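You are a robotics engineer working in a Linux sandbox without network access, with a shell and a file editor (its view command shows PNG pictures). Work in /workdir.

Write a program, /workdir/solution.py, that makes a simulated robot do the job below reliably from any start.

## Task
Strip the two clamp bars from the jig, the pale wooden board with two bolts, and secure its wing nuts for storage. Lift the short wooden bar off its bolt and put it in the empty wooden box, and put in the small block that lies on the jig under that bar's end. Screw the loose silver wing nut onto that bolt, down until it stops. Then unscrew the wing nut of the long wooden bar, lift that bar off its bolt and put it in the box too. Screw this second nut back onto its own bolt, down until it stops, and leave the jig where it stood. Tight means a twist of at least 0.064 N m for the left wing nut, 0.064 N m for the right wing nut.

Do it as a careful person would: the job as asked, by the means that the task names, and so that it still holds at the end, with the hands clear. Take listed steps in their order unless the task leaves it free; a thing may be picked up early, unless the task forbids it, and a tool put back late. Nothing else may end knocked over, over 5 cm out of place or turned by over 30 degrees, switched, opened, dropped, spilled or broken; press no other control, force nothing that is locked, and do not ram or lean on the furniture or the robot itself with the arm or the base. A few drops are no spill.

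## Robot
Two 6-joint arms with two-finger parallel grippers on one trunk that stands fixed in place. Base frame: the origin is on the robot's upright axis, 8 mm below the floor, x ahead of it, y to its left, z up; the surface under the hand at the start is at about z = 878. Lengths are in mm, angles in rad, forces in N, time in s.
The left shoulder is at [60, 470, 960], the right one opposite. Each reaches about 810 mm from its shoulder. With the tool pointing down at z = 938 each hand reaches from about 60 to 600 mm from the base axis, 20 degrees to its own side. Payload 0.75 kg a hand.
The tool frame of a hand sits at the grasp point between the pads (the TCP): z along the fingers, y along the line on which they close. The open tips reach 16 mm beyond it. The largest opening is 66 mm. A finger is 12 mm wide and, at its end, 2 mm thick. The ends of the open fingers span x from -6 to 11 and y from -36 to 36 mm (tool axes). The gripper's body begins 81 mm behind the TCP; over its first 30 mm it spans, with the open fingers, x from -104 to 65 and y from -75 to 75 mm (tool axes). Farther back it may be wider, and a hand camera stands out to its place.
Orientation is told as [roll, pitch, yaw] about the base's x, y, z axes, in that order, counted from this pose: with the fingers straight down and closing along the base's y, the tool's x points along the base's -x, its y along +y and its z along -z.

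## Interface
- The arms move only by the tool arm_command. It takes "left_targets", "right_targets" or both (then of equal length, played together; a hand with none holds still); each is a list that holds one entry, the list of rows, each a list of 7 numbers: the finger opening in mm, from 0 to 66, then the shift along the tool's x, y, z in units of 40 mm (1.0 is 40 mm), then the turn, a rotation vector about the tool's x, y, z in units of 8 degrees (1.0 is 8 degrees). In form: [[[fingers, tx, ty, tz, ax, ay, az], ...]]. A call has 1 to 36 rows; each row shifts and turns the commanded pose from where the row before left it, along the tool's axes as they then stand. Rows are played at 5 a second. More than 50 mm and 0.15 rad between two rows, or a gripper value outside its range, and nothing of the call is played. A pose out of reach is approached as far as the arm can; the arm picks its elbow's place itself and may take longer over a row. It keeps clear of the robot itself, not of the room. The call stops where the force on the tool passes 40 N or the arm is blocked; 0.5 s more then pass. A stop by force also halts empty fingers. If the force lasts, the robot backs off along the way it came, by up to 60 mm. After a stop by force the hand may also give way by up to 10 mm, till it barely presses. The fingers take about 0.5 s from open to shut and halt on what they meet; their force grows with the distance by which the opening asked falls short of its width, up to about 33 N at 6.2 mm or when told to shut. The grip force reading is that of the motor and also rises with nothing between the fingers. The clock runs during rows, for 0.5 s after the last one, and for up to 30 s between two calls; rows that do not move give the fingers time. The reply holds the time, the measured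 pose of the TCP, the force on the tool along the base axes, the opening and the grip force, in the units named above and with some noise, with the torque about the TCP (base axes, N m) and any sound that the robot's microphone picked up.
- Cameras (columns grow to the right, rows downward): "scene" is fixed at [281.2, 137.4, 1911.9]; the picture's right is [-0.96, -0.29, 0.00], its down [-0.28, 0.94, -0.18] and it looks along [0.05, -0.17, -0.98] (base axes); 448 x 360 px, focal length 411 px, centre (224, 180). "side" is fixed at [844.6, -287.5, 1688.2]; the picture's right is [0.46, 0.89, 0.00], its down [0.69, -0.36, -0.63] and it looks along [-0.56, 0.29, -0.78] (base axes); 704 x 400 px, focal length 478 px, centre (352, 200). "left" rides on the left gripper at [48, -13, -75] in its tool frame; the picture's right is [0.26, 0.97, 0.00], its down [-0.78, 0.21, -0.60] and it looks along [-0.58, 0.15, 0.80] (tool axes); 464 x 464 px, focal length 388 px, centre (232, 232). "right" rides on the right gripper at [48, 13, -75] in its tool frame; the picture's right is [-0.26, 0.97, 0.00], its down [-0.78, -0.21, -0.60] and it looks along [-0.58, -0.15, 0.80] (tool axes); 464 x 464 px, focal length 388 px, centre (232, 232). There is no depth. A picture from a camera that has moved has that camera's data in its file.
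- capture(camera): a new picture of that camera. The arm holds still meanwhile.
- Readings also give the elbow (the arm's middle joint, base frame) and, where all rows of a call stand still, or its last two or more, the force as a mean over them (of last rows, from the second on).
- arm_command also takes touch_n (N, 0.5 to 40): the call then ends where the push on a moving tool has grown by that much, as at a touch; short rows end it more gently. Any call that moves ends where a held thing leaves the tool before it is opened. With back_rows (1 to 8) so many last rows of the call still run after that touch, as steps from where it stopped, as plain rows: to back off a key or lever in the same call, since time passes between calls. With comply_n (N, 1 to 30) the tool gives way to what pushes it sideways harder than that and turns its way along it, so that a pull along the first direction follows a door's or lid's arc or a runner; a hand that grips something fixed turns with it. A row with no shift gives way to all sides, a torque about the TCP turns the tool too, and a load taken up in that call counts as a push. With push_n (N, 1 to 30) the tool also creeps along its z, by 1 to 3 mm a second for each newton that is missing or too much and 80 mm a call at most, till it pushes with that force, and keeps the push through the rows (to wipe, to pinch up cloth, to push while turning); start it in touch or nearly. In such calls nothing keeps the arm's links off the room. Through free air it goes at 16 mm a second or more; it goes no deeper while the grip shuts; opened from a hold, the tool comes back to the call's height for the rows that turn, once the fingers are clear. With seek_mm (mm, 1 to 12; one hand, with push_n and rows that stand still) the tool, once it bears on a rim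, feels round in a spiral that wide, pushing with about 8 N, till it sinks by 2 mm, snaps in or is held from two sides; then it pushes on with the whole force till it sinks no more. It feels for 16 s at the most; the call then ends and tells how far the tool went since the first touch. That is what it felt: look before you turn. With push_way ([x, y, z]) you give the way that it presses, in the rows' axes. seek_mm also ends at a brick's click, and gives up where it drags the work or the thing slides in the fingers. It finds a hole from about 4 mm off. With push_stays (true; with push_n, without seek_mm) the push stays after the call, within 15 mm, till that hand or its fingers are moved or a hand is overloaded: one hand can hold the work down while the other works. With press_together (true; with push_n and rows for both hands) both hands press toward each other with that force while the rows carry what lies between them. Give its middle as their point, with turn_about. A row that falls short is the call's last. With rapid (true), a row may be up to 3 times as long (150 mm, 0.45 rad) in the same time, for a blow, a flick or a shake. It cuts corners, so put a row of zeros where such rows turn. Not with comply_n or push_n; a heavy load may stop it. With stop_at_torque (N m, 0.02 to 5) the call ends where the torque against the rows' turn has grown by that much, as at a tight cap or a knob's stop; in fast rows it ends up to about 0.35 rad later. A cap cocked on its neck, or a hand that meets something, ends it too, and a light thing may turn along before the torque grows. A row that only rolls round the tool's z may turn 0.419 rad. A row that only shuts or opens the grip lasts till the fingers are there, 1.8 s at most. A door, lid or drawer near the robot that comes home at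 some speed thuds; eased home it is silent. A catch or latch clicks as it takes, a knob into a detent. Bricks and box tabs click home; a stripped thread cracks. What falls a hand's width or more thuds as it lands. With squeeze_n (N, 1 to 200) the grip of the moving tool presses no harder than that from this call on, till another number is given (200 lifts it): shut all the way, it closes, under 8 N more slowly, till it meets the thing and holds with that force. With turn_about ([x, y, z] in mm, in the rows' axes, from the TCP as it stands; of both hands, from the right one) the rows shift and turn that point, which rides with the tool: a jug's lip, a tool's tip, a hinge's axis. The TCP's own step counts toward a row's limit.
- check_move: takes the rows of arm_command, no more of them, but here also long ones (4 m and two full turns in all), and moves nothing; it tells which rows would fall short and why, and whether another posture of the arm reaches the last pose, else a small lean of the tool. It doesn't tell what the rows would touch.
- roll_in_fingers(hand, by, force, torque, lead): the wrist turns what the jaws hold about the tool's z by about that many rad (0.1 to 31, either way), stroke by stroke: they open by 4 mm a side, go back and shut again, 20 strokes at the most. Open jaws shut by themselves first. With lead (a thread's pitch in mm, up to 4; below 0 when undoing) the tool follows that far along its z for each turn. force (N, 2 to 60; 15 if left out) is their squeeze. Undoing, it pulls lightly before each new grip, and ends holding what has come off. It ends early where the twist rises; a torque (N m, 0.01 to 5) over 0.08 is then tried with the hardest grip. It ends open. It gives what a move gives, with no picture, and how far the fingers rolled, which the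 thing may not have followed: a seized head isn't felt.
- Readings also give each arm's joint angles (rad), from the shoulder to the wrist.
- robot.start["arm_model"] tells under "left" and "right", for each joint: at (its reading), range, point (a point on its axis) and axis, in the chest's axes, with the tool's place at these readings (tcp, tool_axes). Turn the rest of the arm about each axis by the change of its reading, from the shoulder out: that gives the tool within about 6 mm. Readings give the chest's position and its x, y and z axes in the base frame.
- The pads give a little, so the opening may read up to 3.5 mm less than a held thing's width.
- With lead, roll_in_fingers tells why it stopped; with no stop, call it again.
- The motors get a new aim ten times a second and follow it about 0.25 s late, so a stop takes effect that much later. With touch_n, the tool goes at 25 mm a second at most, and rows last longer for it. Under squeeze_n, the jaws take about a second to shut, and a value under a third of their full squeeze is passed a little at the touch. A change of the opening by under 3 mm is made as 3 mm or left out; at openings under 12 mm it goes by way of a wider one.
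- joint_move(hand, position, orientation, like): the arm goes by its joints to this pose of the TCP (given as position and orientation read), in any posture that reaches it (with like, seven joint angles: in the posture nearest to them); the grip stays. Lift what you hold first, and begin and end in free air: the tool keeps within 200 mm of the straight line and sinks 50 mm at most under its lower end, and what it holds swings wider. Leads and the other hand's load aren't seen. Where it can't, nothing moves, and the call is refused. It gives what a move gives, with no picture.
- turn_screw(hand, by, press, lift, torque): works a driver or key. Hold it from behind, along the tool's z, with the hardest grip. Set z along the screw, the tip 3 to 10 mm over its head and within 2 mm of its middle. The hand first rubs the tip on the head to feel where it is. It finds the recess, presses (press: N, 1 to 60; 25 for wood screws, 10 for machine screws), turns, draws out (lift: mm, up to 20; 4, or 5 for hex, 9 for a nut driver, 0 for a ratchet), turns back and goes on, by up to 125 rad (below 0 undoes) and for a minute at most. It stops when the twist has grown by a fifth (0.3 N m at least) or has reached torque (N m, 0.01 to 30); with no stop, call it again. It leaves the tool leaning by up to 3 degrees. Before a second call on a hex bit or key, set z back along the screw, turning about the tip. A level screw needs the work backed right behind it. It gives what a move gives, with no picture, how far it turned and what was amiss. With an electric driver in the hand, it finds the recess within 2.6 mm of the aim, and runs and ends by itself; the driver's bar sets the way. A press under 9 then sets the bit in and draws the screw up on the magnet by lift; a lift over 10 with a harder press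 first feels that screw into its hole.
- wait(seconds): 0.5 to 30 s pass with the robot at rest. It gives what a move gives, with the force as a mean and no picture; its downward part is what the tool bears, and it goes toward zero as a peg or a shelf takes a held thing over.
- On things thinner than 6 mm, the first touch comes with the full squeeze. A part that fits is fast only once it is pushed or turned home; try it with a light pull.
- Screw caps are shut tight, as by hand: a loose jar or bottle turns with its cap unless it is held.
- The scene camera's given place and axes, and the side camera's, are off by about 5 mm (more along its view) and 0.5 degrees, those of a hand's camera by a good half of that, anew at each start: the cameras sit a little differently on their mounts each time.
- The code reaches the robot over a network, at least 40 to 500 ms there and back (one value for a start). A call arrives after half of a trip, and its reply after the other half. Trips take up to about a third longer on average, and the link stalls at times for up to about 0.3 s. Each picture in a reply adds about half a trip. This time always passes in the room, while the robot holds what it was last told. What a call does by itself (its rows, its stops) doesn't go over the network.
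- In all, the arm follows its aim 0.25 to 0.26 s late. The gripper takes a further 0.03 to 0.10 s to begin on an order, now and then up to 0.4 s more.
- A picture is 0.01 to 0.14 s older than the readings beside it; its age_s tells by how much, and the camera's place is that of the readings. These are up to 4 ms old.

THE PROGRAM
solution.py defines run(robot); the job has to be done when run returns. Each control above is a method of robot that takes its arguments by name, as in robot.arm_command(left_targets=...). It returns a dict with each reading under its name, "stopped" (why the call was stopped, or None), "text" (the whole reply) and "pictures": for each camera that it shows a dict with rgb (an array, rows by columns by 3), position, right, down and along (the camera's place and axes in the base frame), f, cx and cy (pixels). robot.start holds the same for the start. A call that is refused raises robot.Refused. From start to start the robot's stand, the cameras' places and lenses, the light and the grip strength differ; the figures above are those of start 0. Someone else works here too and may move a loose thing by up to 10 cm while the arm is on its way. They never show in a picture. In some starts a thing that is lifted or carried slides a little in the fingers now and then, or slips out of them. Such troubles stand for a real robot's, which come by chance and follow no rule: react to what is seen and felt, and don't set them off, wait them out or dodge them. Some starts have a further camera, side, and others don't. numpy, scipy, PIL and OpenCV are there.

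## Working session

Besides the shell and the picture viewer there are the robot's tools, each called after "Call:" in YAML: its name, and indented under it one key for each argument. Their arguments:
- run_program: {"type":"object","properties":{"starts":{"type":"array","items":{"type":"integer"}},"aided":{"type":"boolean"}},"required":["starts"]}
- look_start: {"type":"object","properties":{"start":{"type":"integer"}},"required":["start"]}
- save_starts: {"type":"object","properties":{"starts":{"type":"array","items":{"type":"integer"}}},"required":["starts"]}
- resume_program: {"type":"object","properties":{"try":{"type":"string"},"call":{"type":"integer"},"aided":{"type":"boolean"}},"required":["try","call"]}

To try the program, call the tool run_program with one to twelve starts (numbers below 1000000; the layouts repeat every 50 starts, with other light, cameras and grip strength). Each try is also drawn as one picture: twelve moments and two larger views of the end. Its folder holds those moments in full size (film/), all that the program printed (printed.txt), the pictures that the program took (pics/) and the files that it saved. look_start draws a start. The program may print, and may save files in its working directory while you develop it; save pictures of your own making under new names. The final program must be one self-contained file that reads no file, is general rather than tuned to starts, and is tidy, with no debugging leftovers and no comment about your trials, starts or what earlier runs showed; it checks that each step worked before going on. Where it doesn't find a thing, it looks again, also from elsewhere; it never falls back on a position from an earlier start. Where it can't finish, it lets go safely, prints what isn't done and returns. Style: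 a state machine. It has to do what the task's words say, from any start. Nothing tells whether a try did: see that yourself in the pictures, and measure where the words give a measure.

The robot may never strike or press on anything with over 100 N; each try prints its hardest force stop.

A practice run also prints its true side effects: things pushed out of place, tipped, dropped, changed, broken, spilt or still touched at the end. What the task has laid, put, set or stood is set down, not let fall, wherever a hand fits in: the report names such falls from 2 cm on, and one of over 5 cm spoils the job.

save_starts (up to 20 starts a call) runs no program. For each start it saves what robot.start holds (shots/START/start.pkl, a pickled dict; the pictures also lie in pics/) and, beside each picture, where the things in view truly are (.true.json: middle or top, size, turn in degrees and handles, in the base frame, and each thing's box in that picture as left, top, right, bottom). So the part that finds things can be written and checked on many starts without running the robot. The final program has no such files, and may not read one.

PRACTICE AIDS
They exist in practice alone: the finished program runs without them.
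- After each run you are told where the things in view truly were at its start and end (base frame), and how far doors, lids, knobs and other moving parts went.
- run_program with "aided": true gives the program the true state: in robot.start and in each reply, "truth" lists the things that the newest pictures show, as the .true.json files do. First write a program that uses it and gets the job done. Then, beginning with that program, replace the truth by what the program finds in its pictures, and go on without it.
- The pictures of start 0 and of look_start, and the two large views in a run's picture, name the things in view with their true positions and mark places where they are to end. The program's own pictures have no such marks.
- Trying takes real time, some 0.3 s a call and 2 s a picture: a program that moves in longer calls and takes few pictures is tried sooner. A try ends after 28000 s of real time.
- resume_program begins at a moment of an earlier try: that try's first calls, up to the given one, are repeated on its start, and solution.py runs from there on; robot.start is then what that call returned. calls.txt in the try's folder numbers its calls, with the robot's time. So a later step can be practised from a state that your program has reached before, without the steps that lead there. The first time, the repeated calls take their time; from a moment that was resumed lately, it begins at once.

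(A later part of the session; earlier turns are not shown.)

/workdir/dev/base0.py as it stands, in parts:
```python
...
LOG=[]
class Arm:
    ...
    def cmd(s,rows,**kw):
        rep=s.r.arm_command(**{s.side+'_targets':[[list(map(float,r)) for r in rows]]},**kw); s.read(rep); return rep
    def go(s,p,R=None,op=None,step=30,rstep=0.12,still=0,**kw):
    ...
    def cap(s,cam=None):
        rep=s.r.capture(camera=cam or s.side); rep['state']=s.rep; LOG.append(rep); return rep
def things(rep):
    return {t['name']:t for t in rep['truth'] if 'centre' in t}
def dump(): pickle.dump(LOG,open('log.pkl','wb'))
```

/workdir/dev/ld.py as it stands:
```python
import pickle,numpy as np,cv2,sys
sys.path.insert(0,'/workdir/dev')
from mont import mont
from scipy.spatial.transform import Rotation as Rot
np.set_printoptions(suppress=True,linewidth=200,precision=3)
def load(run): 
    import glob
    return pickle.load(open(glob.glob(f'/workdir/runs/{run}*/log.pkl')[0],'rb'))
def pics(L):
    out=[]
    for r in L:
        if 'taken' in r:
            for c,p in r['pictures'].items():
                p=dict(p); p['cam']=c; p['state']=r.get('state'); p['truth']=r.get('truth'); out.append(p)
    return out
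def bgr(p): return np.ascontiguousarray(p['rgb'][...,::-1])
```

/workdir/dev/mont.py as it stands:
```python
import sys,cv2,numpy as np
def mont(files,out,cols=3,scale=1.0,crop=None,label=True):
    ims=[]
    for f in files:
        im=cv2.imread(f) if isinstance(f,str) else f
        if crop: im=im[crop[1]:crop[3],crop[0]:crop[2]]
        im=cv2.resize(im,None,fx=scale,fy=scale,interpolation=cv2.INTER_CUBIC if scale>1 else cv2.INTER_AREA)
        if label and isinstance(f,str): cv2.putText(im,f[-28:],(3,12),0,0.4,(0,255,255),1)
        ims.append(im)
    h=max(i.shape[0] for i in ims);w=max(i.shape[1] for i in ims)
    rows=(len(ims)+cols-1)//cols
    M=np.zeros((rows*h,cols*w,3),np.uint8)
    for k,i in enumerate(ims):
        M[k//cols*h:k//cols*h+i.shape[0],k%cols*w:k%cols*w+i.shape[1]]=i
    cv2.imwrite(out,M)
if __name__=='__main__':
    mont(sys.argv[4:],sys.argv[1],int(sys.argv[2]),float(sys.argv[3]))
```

View /tmp/a.png

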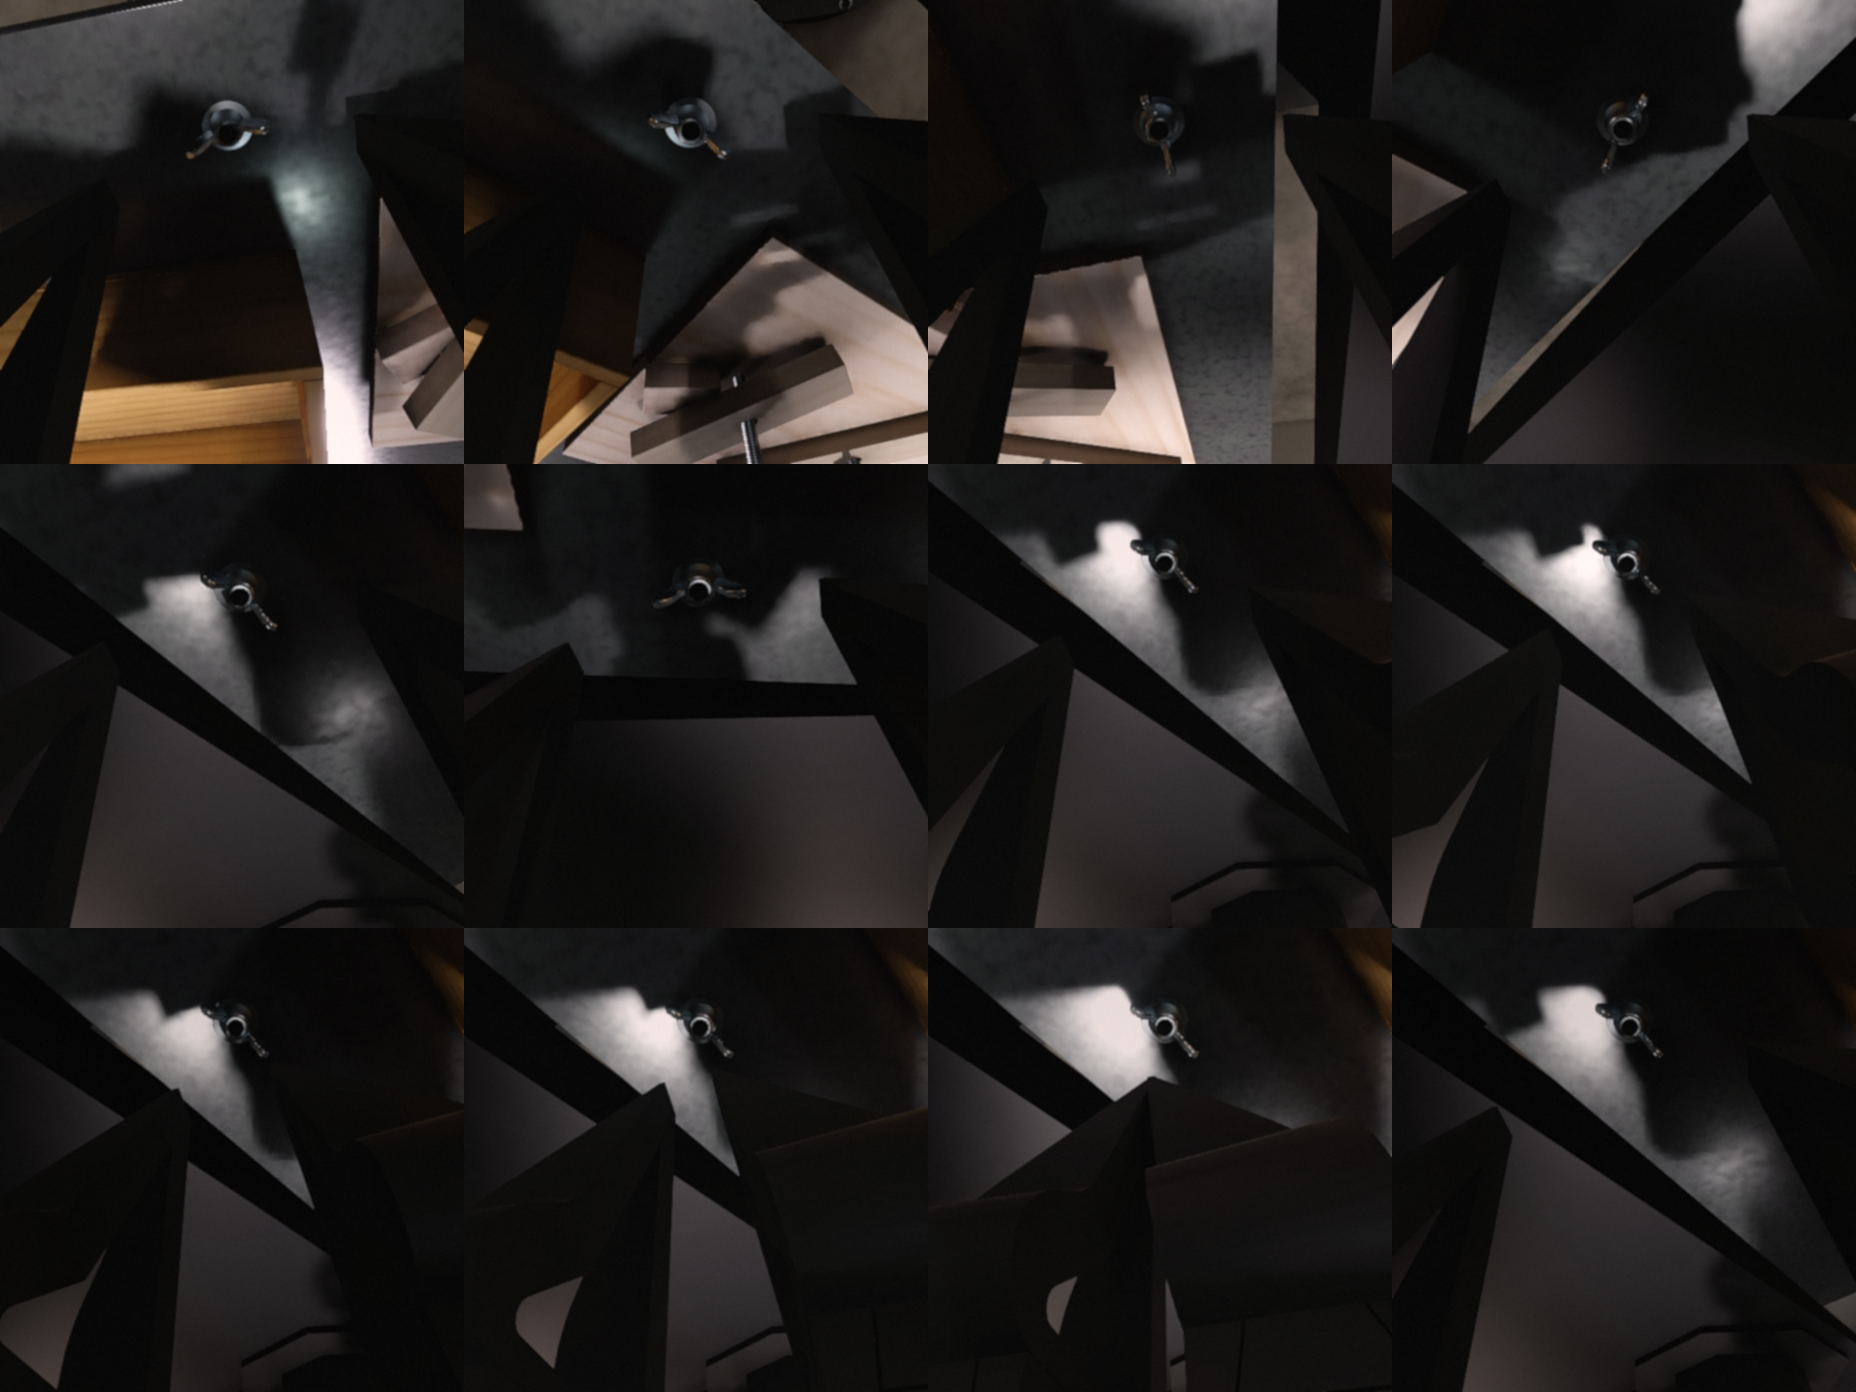

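View /tmp/b.png

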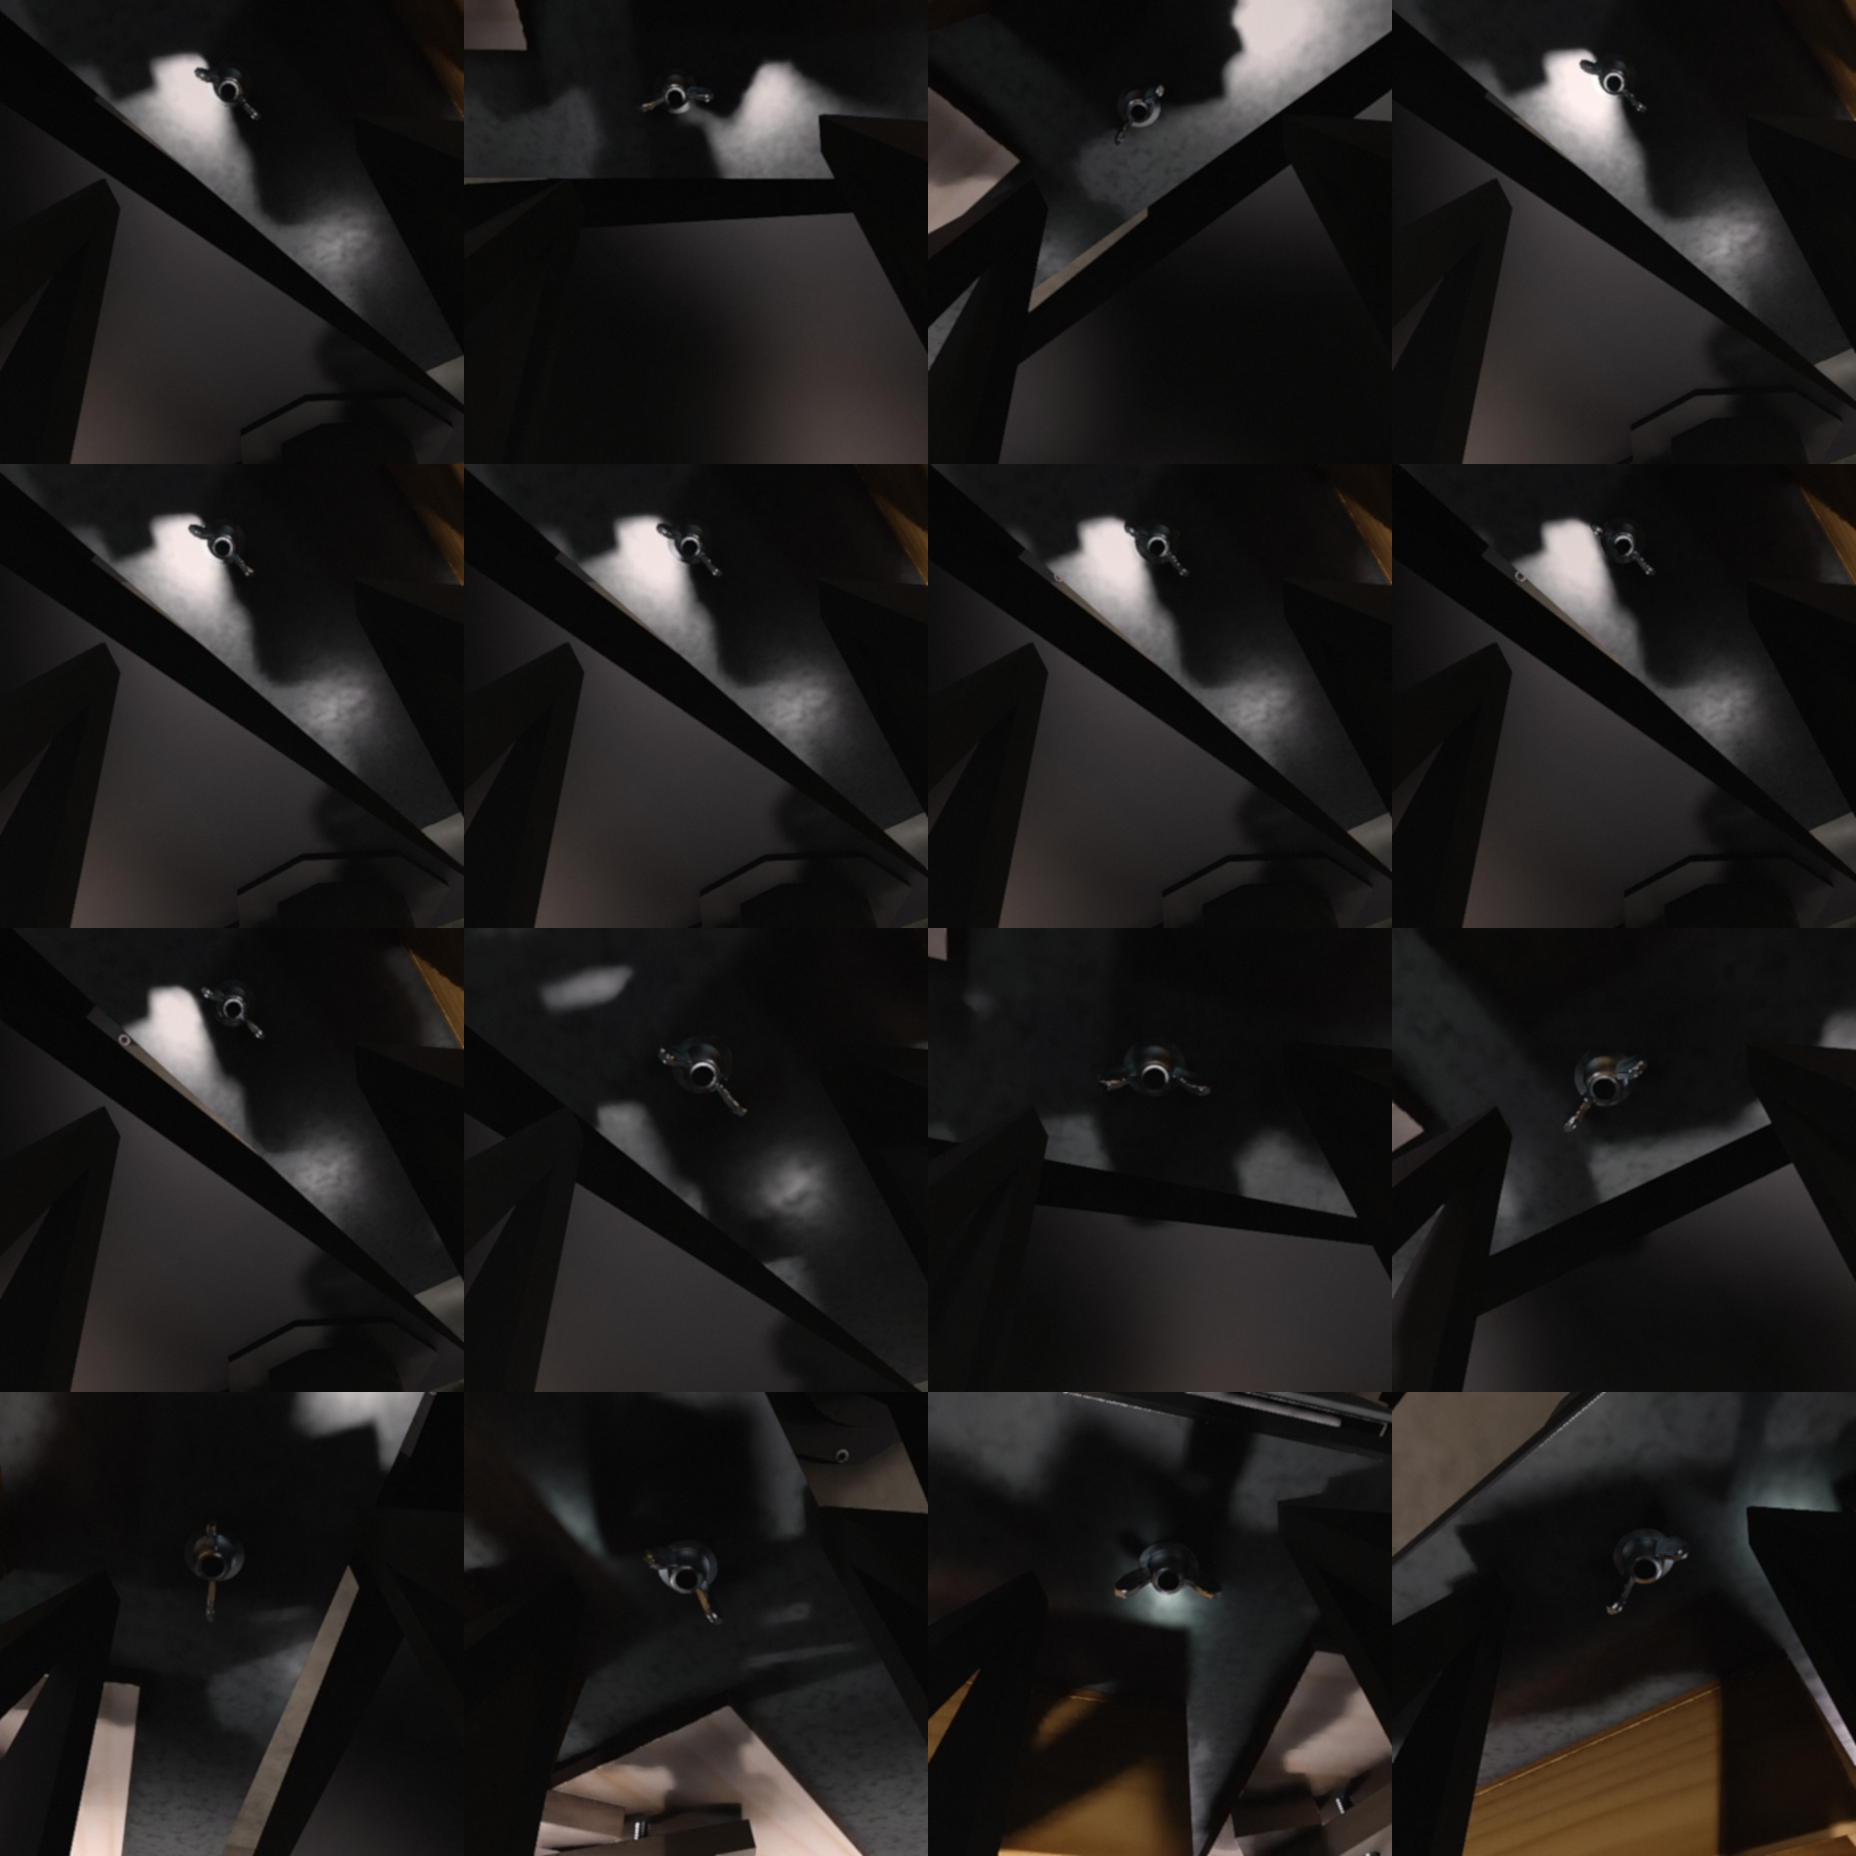

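```bash
cd /workdir; cat > dev/kin.py <<'E'
import numpy as np
from scipy.spatial.transform import Rotation as Rot
R0=np.diag([-1.,1.,-1.])
def rpy2R(o): return Rot.from_euler('xyz',o).as_matrix()@R0
IDX=[0,1,3,4,5,6]
class Kin:
    def __init__(s,start,side):
        m=start['arm_model'][side]; c=np.array(start['chest position'])
        s.q0=np.array(m['at'])[IDX]; s.P=np.array(m['point'])[IDX]+c; s.A=np.array(m['axis'])[IDX]; s.A/=np.linalg.norm(s.A,axis=1)[:,None]
        s.tcp=np.array(m['tcp'])+c; s.R=rpy2R(start[side+'_orientation'])
    def fk(s,q):
        R=np.eye(3); t=np.zeros(3); P=[];A=[]
        for i in range(6):
            p=R@s.P[i]+t; a=R@s.A[i]; P.append(p);A.append(a)
            r=Rot.from_rotvec(a*(q[i]-s.q0[i])).as_matrix(); R=r@R; t=r@(t-p)+p
        x=R@s.tcp+t; P=np.array(P);A=np.array(A)
        J=np.vstack([np.cross(A,x-P).T,A.T])
        return x,R@s.R,J
    def ik(s,p,R,q):
        q=np.array(q,float)
        for _ in range(30):
            x,Rc,J=s.fk(q); e=np.r_[p-x,Rot.from_matrix(R@Rc.T).as_rotvec()]
            dq=np.linalg.solve(J,e); q+=dq*min(1,0.3/max(1e-9,abs(dq).max()))
            if abs(dq).max()<1e-7: break
        return q
E
python3 - <<'E'
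import sys; sys.path.insert(0,'dev')
from ld import *; from kin import *
L=load('005'); K=Kin(L[0],'right')
C=[r for r in L if 'cmd' in r and r['cmd'][0]=='right']
k0=[i for i,r in enumerate(C) if np.allclose(r['cmd'][1],[358,-45,1006])][0]
prev=None
for i,r in enumerate(C[k0:k0+100]):
    q=np.array(r['right_joint angles'])[IDX]; p=np.array(r['right_position']); R=rpy2R(r['right_orientation'])
    x,Rc,J=K.fk(q); qi=K.ik(p,R,q)
    Jm=J.copy(); Jm[:3]/=1000
    tau=Jm.T@np.r_[r['right_wrist_force'],r['right_moment']]
    if i%2==0: print(r['cmd'][1]-[358,-45,1006],p,'fkerr',(x-p).round(1),'q',qi.round(4),'tau',tau.round(2))
E
```

```text
[0. 0. 0.] [ 252.7 -140.4  900. ] fkerr [ 0.4  0.1 -0.1] q [ 1.068  0.214  1.846 -0.057  1.109  0.747] tau [-0.03  2.91  0.92 -0.02 -0.95  0.02]
[2. 0. 0.] [ 254.1 -139.7  901.3] fkerr [-0.   0.4 -0.4] q [ 1.065  0.214  1.841 -0.056  1.109  0.74 ] tau [ 0.51  3.04  2.31  0.25 -0.17 -0.01]
[6. 0. 0.] [ 257.7 -137.4  904.3] fkerr [ 0.1  0.1 -0.2] q [ 1.06   0.215  1.828 -0.055  1.113  0.734] tau [ 0.65  2.41  3.64  0.37  1.07 -0.  ]
[10.  0.  0.] [ 261.  -136.1  907.2] fkerr [-0.2 -0.  -0.4] q [ 1.054  0.214  1.818 -0.055  1.115  0.726] tau [0.49 1.88 3.85 0.32 1.4  0.04]
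[14.  0.  0.] [ 265.5 -135.   910.5] fkerr [-0.  -0.1 -0.2] q [ 1.046  0.214  1.806 -0.056  1.118  0.72 ] tau [-0.06  1.55  4.46  0.07  1.96  0.03]
[14.  0.  0.] [ 267.3 -133.3  913. ] fkerr [-0.5 -0.2 -0.6] q [ 1.044  0.214  1.797 -0.055  1.122  0.717] tau [-0.16 -0.54  0.43 -0.18  0.58 -0.02]
[10.  0.  0.] [ 264.9 -133.6  911.6] fkerr [ 0.4 -0.2  0. ] q [ 1.049  0.215  1.801 -0.056  1.123  0.721] tau [-0.26 -1.25 -3.14 -0.34 -1.35 -0.05]
[6. 0. 0.] [ 260.9 -135.6  908.3] fkerr [0.4 0.3 0.1] q [ 1.054  0.215  1.813 -0.053  1.121  0.726] tau [-0.19 -0.99 -3.94 -0.31 -1.83 -0.09]
[2. 0. 0.] [ 257.2 -138.   904.3] fkerr [ 0.3 -0.  -0.2] q [ 1.06   0.215  1.828 -0.054  1.116  0.732] tau [-0.12 -0.16 -4.73 -0.21 -2.8  -0.02]
[-2.  0.  0.] [ 254.1 -140.1  903.1] fkerr [-0.2  0.5 -0. ] q [ 1.064  0.209  1.842 -0.055  1.112  0.739] tau [ 0.18 -0.18 -4.89 -0.13 -2.83 -0.07]
[-6.  0.  0.] [ 250.  -140.5  902.2] fkerr [-0.1  0.   0.3] q [ 1.073  0.204  1.853 -0.055  1.107  0.748] tau [-0.28 -0.07 -4.8  -0.3  -2.84 -0.04]
[-10.   0.   0.] [ 246.2 -141.3  903. ] fkerr [ 0.4  0.3 -0.1] q [ 1.081  0.193  1.865 -0.054  1.103  0.754] tau [ 0.06  0.21 -4.59 -0.17 -2.98 -0.07]
[-14.   0.   0.] [ 241.9 -144.4  903.1] fkerr [-0.2 -0.3 -0.7] q [ 1.087  0.181  1.882 -0.054  1.101  0.761] tau [-0.25 -0.4  -5.38 -0.32 -3.05 -0.04]
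[-14.   0.   0.] [ 240. -145.  903.] fkerr [0.  0.4 0.2] q [ 1.091  0.175  1.89  -0.054  1.095  0.766] tau [ 0.13  1.25 -1.25  0.03 -1.44  0.  ]
[-10.   0.   0.] [ 242.9 -143.7  905.3] fkerr [-0.2  0.3 -0.3] q [ 1.086  0.174  1.883 -0.056  1.095  0.761] tau [0.24 2.65 4.11 0.28 1.15 0.06]
[-6.  0.  0.] [ 246.2 -142.   908.3] fkerr [-0.1 -0.  -0.1] q [ 1.08   0.176  1.87  -0.054  1.102  0.754] tau [ 0.06  1.92  4.25  0.09  1.59 -0.02]
[-2.  0.  0.] [ 249.4 -141.5  910.2] fkerr [ 0.1  0.2 -0.1] q [ 1.073  0.174  1.865 -0.055  1.1    0.748] tau [0.34 1.14 4.47 0.29 2.44 0.05]
[0. 0. 0.] [ 252.  -140.1  911.1] fkerr [0.4 0.2 0.3] q [ 1.069  0.178  1.856 -0.055  1.101  0.744] tau [0.16 1.17 4.85 0.18 2.35 0.  ]
[0. 4. 0.] [ 252.8 -137.1  911. ] fkerr [-0.4  0.4  0.1] q [ 1.071  0.187  1.844 -0.055  1.105  0.746] tau [-0.55  1.03  4.8  -0.22  2.39 -0.07]
[0. 8. 0.] [ 251.4 -133.   910.8] fkerr [-0.2 -0.3 -0. ] q [ 1.079  0.196  1.832 -0.055  1.108  0.754] tau [-0.24  1.11  4.95 -0.05  2.5  -0.05]
[ 0. 12.  0.] [ 249.9 -129.4  911.8] fkerr [-0.1  0.1  0.1] q [ 1.087  0.202  1.82  -0.055  1.115  0.759] tau [-0.66  1.03  4.86 -0.24  2.47 -0.03]
[ 0. 16.  0.] [ 250.1 -126.   911.7] fkerr [0.  0.6 0.1] q [ 1.091  0.211  1.807 -0.055  1.119  0.762] tau [-0.03  1.06  4.67 -0.03  2.32 -0.1 ]
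[ 0. 12.  0.] [ 249.6 -125.6  912. ] fkerr [-0.3  0.2 -0.2] q [ 1.092  0.211  1.806 -0.055  1.12   0.766] tau [ 0.62 -1.6  -2.37  0.16 -0.72 -0.03]
[0. 8. 0.] [ 250.8 -129.8  909.2] fkerr [-0.5  0.4  0.2] q [ 1.085  0.211  1.816 -0.054  1.118  0.758] tau [ 0.15 -1.17 -3.48 -0.02 -1.45  0.02]
[0. 4. 0.] [ 251.8 -133.2  906.9] fkerr [ 0.2 -0.4 -0.5] q [ 1.078  0.211  1.824 -0.055  1.117  0.752] tau [ 0.71 -1.03 -4.33  0.23 -2.1   0.04]
[0. 0. 0.] [ 252.9 -137.3  903.9] fkerr [-0.6  0.3 -0.1] q [ 1.071  0.211  1.836 -0.056  1.112  0.746] tau [ 0.67 -0.38 -4.99  0.18 -2.84  0.03]
[ 0. -4.  0.] [ 253.8 -140.8  904.3] fkerr [ 0.4  0.1 -0.2] q [ 1.064  0.203  1.845 -0.054  1.111  0.738] tau [ 0.48  0.26 -4.31  0.07 -2.72  0.  ]
[ 0. -8.  0.] [ 255.9 -143.3  904. ] fkerr [ 0.   0.3 -0.1] q [ 1.056  0.202  1.848 -0.055  1.112  0.731] tau [ 0.28 -0.02 -4.16  0.02 -2.42  0.03]
[  0. -12.   0.] [ 257.2 -146.8  903.7] fkerr [-0.1  0.5  0.1] q [ 1.049  0.196  1.859 -0.055  1.107  0.723] tau [ 0.62  0.12 -4.97  0.13 -3.05  0.01]
[  0. -16.   0.] [ 259.1 -152.1  904.6] fkerr [-0.1  0.  -0.2] q [ 1.037  0.183  1.873 -0.054  1.103  0.711] tau [ 0.67 -0.1  -4.79  0.18 -2.8   0.02]
[  0. -12.   0.] [ 258.8 -151.5  904.5] fkerr [ 0.  -0.  -0.1] q [ 1.039  0.183  1.874 -0.056  1.101  0.714] tau [-0.27  0.55 -1.92 -0.28 -1.31 -0.05]
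[ 0. -8.  0.] [ 256.3 -149.1  905.3] fkerr [ 0.2  0.2 -0.1] q [ 1.048  0.183  1.871 -0.055  1.102  0.72 ] tau [-0.65  2.25  3.4  -0.3   1.14 -0.05]
[ 0. -4.  0.] [ 254.8 -144.2  907.6] fkerr [ 0.3 -0.3 -0. ] q [ 1.057  0.183  1.862 -0.054  1.101  0.731] tau [-0.47  1.59  3.56 -0.25  1.29 -0.08]
[0. 0. 0.] [ 253.9 -140.2  910.4] fkerr [-0.3  0.  -0.2] q [ 1.065  0.183  1.851 -0.054  1.104  0.739] tau [-0.16  1.48  4.72 -0.06  2.13 -0.06]
[0. 0. 2.] [ 252.9 -140.3  910.9] fkerr [ 0.  -0.3 -0.1] q [ 1.067  0.183  1.849 -0.055  1.109  0.742] tau [-0.51  1.4   4.19 -0.21  1.79 -0.06]
[0. 0. 6.] [ 252.4 -141.1  912.3] fkerr [ 0.3 -0.  -0.2] q [ 1.067  0.184  1.843 -0.055  1.124  0.741] tau [-0.25  2.11  3.72 -0.09  1.17 -0.03]
[ 0.  0. 10.] [ 253.  -140.5  915.2] fkerr [ 0.1 -0.1 -0.1] q [ 1.067  0.183  1.834 -0.055  1.136  0.74 ] tau [-0.12  2.46  3.36  0.01  0.76  0.02]
[ 0.  0. 14.] [ 252.8 -140.7  916.8] fkerr [ 0.1 -0.4 -0.3] q [ 1.067  0.183  1.828 -0.055  1.147  0.74 ] tau [ 0.1   2.45  2.48  0.06  0.15 -0.04]
[ 0.  0. 14.] [ 252.7 -140.8  917.9] fkerr [ 0.3 -0.1 -0. ] q [ 1.067  0.183  1.824 -0.055  1.154  0.742] tau [-0.43  2.29  1.7  -0.24 -0.13 -0.02]
[ 0.  0. 10.] [ 253.4 -139.7  917.9] fkerr [ 0.2 -0.2 -0.1] q [ 1.067  0.183  1.823 -0.055  1.149  0.739] tau [ 0.24  0.84  0.87 -0.01  0.53 -0.07]
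[0. 0. 6.] [ 254.4 -137.6  918.1] fkerr [ 0.3 -0.1 -0.3] q [ 1.067  0.182  1.824 -0.056  1.136  0.741] tau [ 0.23 -0.93 -2.41  0.01 -0.85  0.02]
[0. 0. 2.] [ 254.5 -137.4  915.5] fkerr [ 0.3  0.1 -0.1] q [ 1.067  0.182  1.833 -0.054  1.12   0.74 ] tau [ 0.29 -2.07 -2.86 -0.09 -0.63 -0.06]
[ 0.  0. -2.] [ 255.1 -136.8  913.8] fkerr [-0.3 -0.4 -0.3] q [ 1.066  0.182  1.84  -0.055  1.105  0.741] tau [-0.11 -2.42 -2.49 -0.21 -0.2  -0.07]
[ 0.  0. -6.] [ 254.7 -137.1  910.3] fkerr [ 0.1 -0.  -0.6] q [ 1.067  0.188  1.845 -0.056  1.097  0.742] tau [ 0.01 -2.09 -2.13 -0.07 -0.11 -0.01]
[  0.   0. -10.] [ 255.  -136.9  906.5] fkerr [-0.4 -0.4 -0.2] q [ 1.066  0.193  1.851 -0.054  1.084  0.739] tau [-0.03 -2.27 -2.22 -0.08 -0.07  0.01]
[  0.   0. -14.] [ 254.5 -137.5  902.6] fkerr [-0.   0.1 -0.1] q [ 1.066  0.197  1.861 -0.055  1.071  0.74 ] tau [ 0.18 -2.65 -2.4  -0.   -0.06  0.  ]
[  0.   0. -14.] [ 254.6 -136.9  900.1] fkerr [0.2 0.1 0.2] q [ 1.067  0.203  1.862 -0.055  1.064  0.741] tau [ 0.05 -1.16 -1.24  0.01 -0.55 -0.  ]
[  0.   0. -10.] [ 253.5 -138.9  900.1] fkerr [0.2 0.  0.2] q [ 1.066  0.203  1.862 -0.054  1.075  0.74 ] tau [-0.    1.23  2.83  0.08  0.99  0.  ]
[ 0.  0. -6.] [ 253.2 -140.1  900.4] fkerr [-0.2 -0.1  0.2] q [ 1.066  0.203  1.861 -0.054  1.084  0.739] tau [-0.38  2.13  3.81 -0.17  1.22 -0.06]
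[ 0.  0. -2.] [ 252.8 -140.8  901.7] fkerr [0.1 0.3 0.5] q [ 1.067  0.203  1.855 -0.055  1.096  0.743] tau [-0.12  2.13  3.18 -0.02  0.81 -0.03]
```

```bash
cd /workdir; python3 - <<'E'
import sys; sys.path.insert(0,'dev')
from ld import *; from kin import *
L=load('005')
for side in ('left','right'):
  K=Kin(L[0],side)
  C=[r for r in L if 'cmd' in r and r['cmd'][0]==side][:(99 if side=='left' else 5)]
  qp=K.q0
  for r in C:
    q=np.array(r[side+'_joint angles'])[IDX]; p=np.array(r[side+'_position']); R=rpy2R(r[side+'_orientation'])
    qi=K.ik(p,R,q); qc=K.ik(r['cmd'][1],r['cmd'][2],q)
    print(r['t'],'dqc',(qc-qp).round(2),'lag mrad',((qc-qi)*1000).round(1),'err',(p-r['cmd'][1]).round(1),r[side+'_wrist_force'],r[side+'_moment']); qp=qc
P=pics(L)
mont([bgr(p) for p in P[35:50]],'/tmp/a.png',5,0.7)
E
```

```text
2.4 dqc [-0.41 -0.62  0.65  0.   -0.04 -0.41] lag mrad [-2.2 -3.6 -5.3 -2.9  8.5 -4.8] err [ 0.6 -1.8 -2.4] [8.3, -7.7, 6.3] [-0.08, -0.31, 0.03]
179.9 dqc [ 0.29  1.09 -1.23  0.    0.14  0.29] lag mrad [ 4.5  4.4  9.  -3.3 -9.4  4.3] err [0.5 2.2 4.8] [-15.2, 20.6, -11.0] [-0.16, -0.01, -0.02]
182.4 dqc [-0.  -0.   0.   0.  -0.   0.8] lag mrad [  0.8 -10.9  20.2  -0.3 -11.3   8.7] err [ 0.7 -0.3  0. ] [-12.2, 16.1, -8.4] [-0.33, -0.15, -0.04]
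184.8 dqc [-0.  -0.   0.  -0.  -0.   0.7] lag mrad [  1.1 -10.2  18.5  -3.2 -11.   11. ] err [ 0.3 -0.4 -0.1] [-12.3, 16.4, -10.1] [-0.31, -0.13, -0.09]
188.5 dqc [ 0.   0.  -0.  -0.   0.  -1.5] lag mrad [ 0.5 -7.2 -0.9 -0.4  0.3 -4.7] err [ 0.5 -0.4 -4. ] [7.9, -9.4, 5.8] [0.32, 0.13, 0.07]
191.1 dqc [ 0.  -0.   0.  -0.   0.  -0.8] lag mrad [ 2.1 -5.6  2.9 -2.4  0.9 -2.8] err [ 1.1 -0.4 -2.1] [8.5, -11.1, 8.3] [0.32, 0.14, 0.07]
193.7 dqc [ 0.  -0.   0.  -0.  -0.  -0.8] lag mrad [  1.2  -7.2  22.6  -2.2 -14.5  -0.6] err [0.1 0.2 2.6] [-15.8, 19.6, -10.8] [-0.31, -0.22, 0.04]
196.2 dqc [-0.  -0.   0.  -0.  -0.  -0.8] lag mrad [ 2.  -9.6  7.4 -2.6 -2.7 -5.9] err [ 1.1 -0.5 -2.9] [-3.8, 4.8, -3.3] [-0.18, -0.17, 0.01]
199.0 dqc [-0.  -0.   0.   0.  -0.  -0.8] lag mrad [  1.3 -11.2  25.1  -2.1 -11.6  -0.2] err [ 0.9 -0.7  1.2] [-1.3, 1.1, 0.8] [0.06, 0.02, 0.04]
200.8 dqc [-0.   -0.09  0.44  0.   -0.34  0.  ] lag mrad [  2.7 -36.1   7.3  -1.4  -6.5   0.2] err [  1.1   0.4 -16.7] [14.3, -18.8, 1.3] [0.17, 0.22, 0.01]
203.4 dqc [ 0.   0.  -0.  -0.   0.   0.8] lag mrad [  2.3 -33.9   7.3  -2.4  -2.4  11.3] err [  1.3  -0.5 -15.5] [11.9, -17.2, 0.7] [0.25, 0.08, -0.03]
206.0 dqc [ 0.   0.  -0.   0.   0.   0.8] lag mrad [  2.2 -33.9   7.3  -1.6  -4.5  10. ] err [  1.1  -0.1 -15.5] [6.2, -7.6, -1.8] [-0.1, -0.08, 0.0]
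208.6 dqc [-0.   0.  -0.   0.   0.   0.8] lag mrad [  1.8 -31.2   0.4  -1.    4.7   8.8] err [  1.3  -0.5 -16.2] [17.0, -22.2, 2.8] [0.35, 0.11, -0.02]
211.1 dqc [-0.   0.  -0.   0.  -0.   0.8] lag mrad [  0.8 -32.6   7.2  -1.1  -4.4   6. ] err [  0.6  -0.5 -14.9] [-1.7, 3.5, -7.2] [-0.31, -0.11, -0.05]
213.8 dqc [-0.  -0.   0.   0.  -0.   0.8] lag mrad [  0.8 -29.9   2.5  -1.4   3.4   9.7] err [  0.9  -1.  -14.9] [15.9, -21.5, 3.4] [0.33, 0.13, -0.02]
216.2 dqc [-0.  -0.   0.  -0.  -0.   0.7] lag mrad [  0.4 -29.3  -1.7  -0.1   5.4   8.2] err [  0.7  -0.6 -15.8] [12.0, -14.8, 1.4] [0.24, 0.06, -0.06]
219.9 dqc [-0.29 -1.    0.79 -0.    0.21 -1.79] lag mrad [ -6.4  -6.3  -3.1  -5.9  10.  -11.6] err [ 0.5 -3.7 -2.4] [6.8, -7.4, 5.0] [-0.09, -0.3, 0.06]
4.6 dqc [-0.01  0.05  0.61 -0.   -0.67 -0.01] lag mrad [ -1.4  16.6   7.4   1.  -11.8  -4.8] err [0.1 0.9 8.5] [1.2, 3.5, 5.7] [-0.34, 0.11, 0.04]
7.2 dqc [ 0.  -0.   0.  -0.  -0.  -0.8] lag mrad [-0.5 12.9  0.1  1.4  1.  -4.1] err [0.5 0.7 5.1] [1.0, 0.6, 4.0] [-0.13, -0.04, 0.02]
9.7 dqc [-0.   -0.    0.   -0.   -0.   -0.77] lag mrad [ 1.4 12.3 -0.   1.1 -0.1 -7.1] err [0.9 0.1 4.8] [-2.9, -4.5, 2.4] [-0.01, -0.08, 0.0]
12.3 dqc [-0.   -0.    0.    0.   -0.   -0.83] lag mrad [-2.  10.8 -0.4  1.5  0.6 -9.7] err [-0.2  0.7  4.1] [-3.2, -4.1, 0.9] [0.02, -0.07, 0.01]
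16.5 dqc [-0.    0.   -0.    0.    0.   -3.08] lag mrad [   -9.3     7.7    -1.2     7.7     1.4 -1399.6] err [-1.9  1.4  2.7] [-4.4, -8.3, 0.0] [0.28, -0.05, -0.12]
```

View /tmp/a.png

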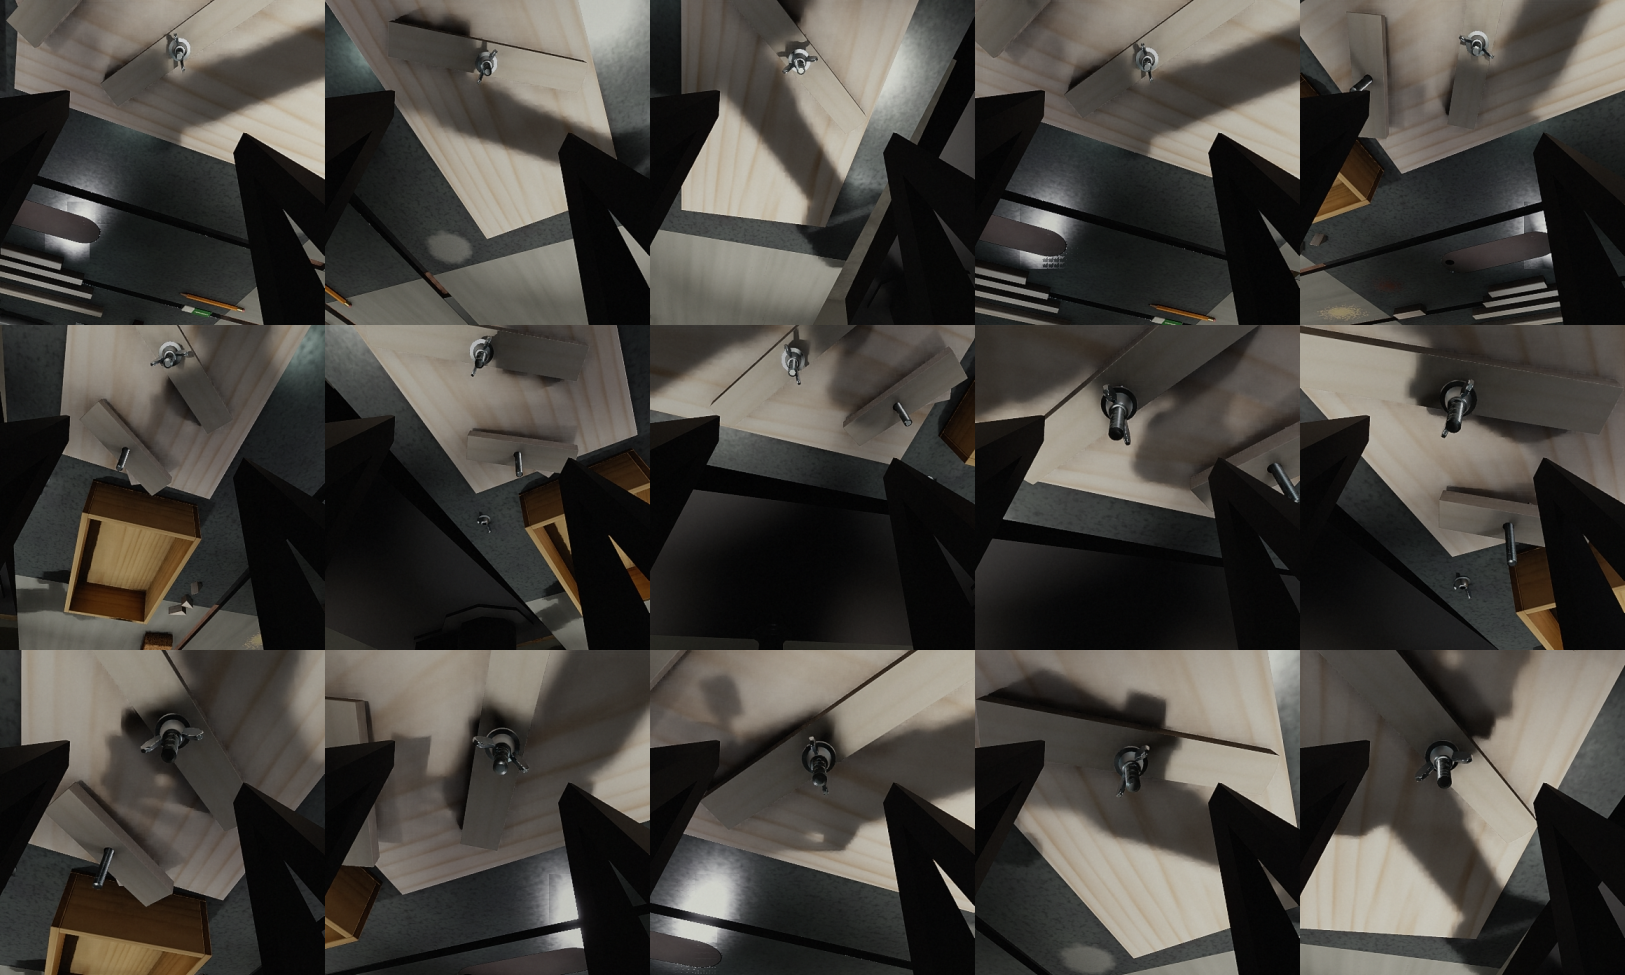

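```bash
cd /workdir; cat > dev/e3.py <<'E'
def run(robot):
    T=things(robot.start); LOG.append(robot.start)
    R=Arm(robot,'right'); L=Arm(robot,'left')
    L.go([250,330,1124],R0)
    S=np.array(T['short hold-down bar']['centre'])
    c=S+[0,0,150]
    R.go(c,R0)
    for i in range(3): R.go(c)
    for i in range(1,9): R.go(c-[0,0,3*i])
    for i in range(7,-1,-1): R.go(c-[0,0,3*i])
    for i in range(2):
        R.go(c-[0,0,60]); R.go(c-[0,0,60]); R.cap(); R.go(c); R.go(c)
    c=c-[0,0,50]
    R.go(c,step=5)
    for y in (1.5,3.0,1.5,0,-1.5,0,1.5,3.0,1.5,0,-1.5,0):
        R.go(c,rpy2R([0,0,y])); R.cap()
    for op in (50,36,24,12,0,66):
        R.go(R.cp,op=op,still=3); R.cap()
    for k in range(4):
        R.cmd([[66,0,0,0,0,0,-2.9]]*7); LOG[-1]['cmd']=('right',c,rpy2R([0,0,7*2.9*np.radians(8)]),66)
        R.cmd([[66,0,0,0,0,0,2.9]]*7); LOG[-1]['cmd']=('right',c,R0,66)
    dump()
E
cat dev/base0.py dev/e3.py > solution.py
cat > dev/lag.py <<'E'
import sys; sys.path.insert(0,'dev')
from ld import *; from kin import *
L=load(sys.argv[1]); side=sys.argv[2]
K=Kin(L[0],side)
C=[r for r in L if 'cmd' in r and r['cmd'][0]==side]
qp=K.q0
for r in C:
    q=np.array(r[side+'_joint angles'])[IDX]; p=np.array(r[side+'_position']); R=rpy2R(r[side+'_orientation'])
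    qi=K.ik(p,R,q); qc=K.ik(r['cmd'][1],r['cmd'][2],q)
    print(r['t'],'z',r['cmd'][1][2].round(),'dqc',((qc-qp)*1000).round().astype(int),'lag',((qc-qi)*1000).round().astype(int),'err',(p-r['cmd'][1]).round(1),r[side+'_wrist_force'],r[side+'_moment'][2],r[side+'_opening']); qp=qc
E
```

```text
(no output)
```

Call:
run_program:
  starts: [18]
  aided: true

```text
start 18: the program ran to its end; ended at 111 s after 76 calls; force stops 0; side effects: none; picture: runs/006_start18/film.png
truly, at the start (base frame, mm): short hold-down bar middle [358.0, -45.0, 896.0], turned -35.0 degrees; kit box top [385.0, -243.0, 867.0], turned -94.0 degrees; heel block middle [371.0, -71.0, 885.0], turned -63.0 degrees; small parts jig middle [383.0, 88.0, 897.0], turned -94.0 degrees; long hold-down bar middle [373.0, 56.0, 884.0], turned -40.0 degrees; left wing nut middle [375.0, 54.0, 913.0], turned -94.0 degrees; right wing nut middle [261.0, -135.0, 870.0], turned -94.0 degrees; kit box middle [385.0, -243.0, 892.0], turned -94.0 degrees; pine offcut middle [526.0, -319.0, 873.0], turned 141.0 degrees; pine offcut middle [527.0, -367.0, 869.0], turned -13.0 degrees; pine offcut middle [515.0, -412.0, 869.0], turned -137.0 degrees
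truly, at the end (base frame, mm): short hold-down bar middle [358.0, -45.0, 896.0], turned -35.0 degrees; kit box top [385.0, -243.0, 867.0], turned -94.0 degrees; heel block middle [371.0, -71.0, 885.0], turned -63.0 degrees; small parts jig middle [383.0, 88.0, 897.0], turned -94.0 degrees; long hold-down bar middle [373.0, 56.0, 884.0], turned -40.0 degrees; left wing nut middle [375.0, 54.0, 913.0], turned -94.0 degrees; right wing nut middle [261.0, -135.0, 870.0], turned -94.0 degrees; kit box middle [385.0, -243.0, 892.0], turned -94.0 degrees; pine offcut middle [526.0, -319.0, 873.0], turned 141.0 degrees; table insert middle [696.0, -83.0, 857.0], turned -94.0 degrees; pine offcut middle [527.0, -367.0, 869.0], turned -13.0 degrees; pine offcut middle [515.0, -412.0, 869.0], turned -137.0 degrees
```

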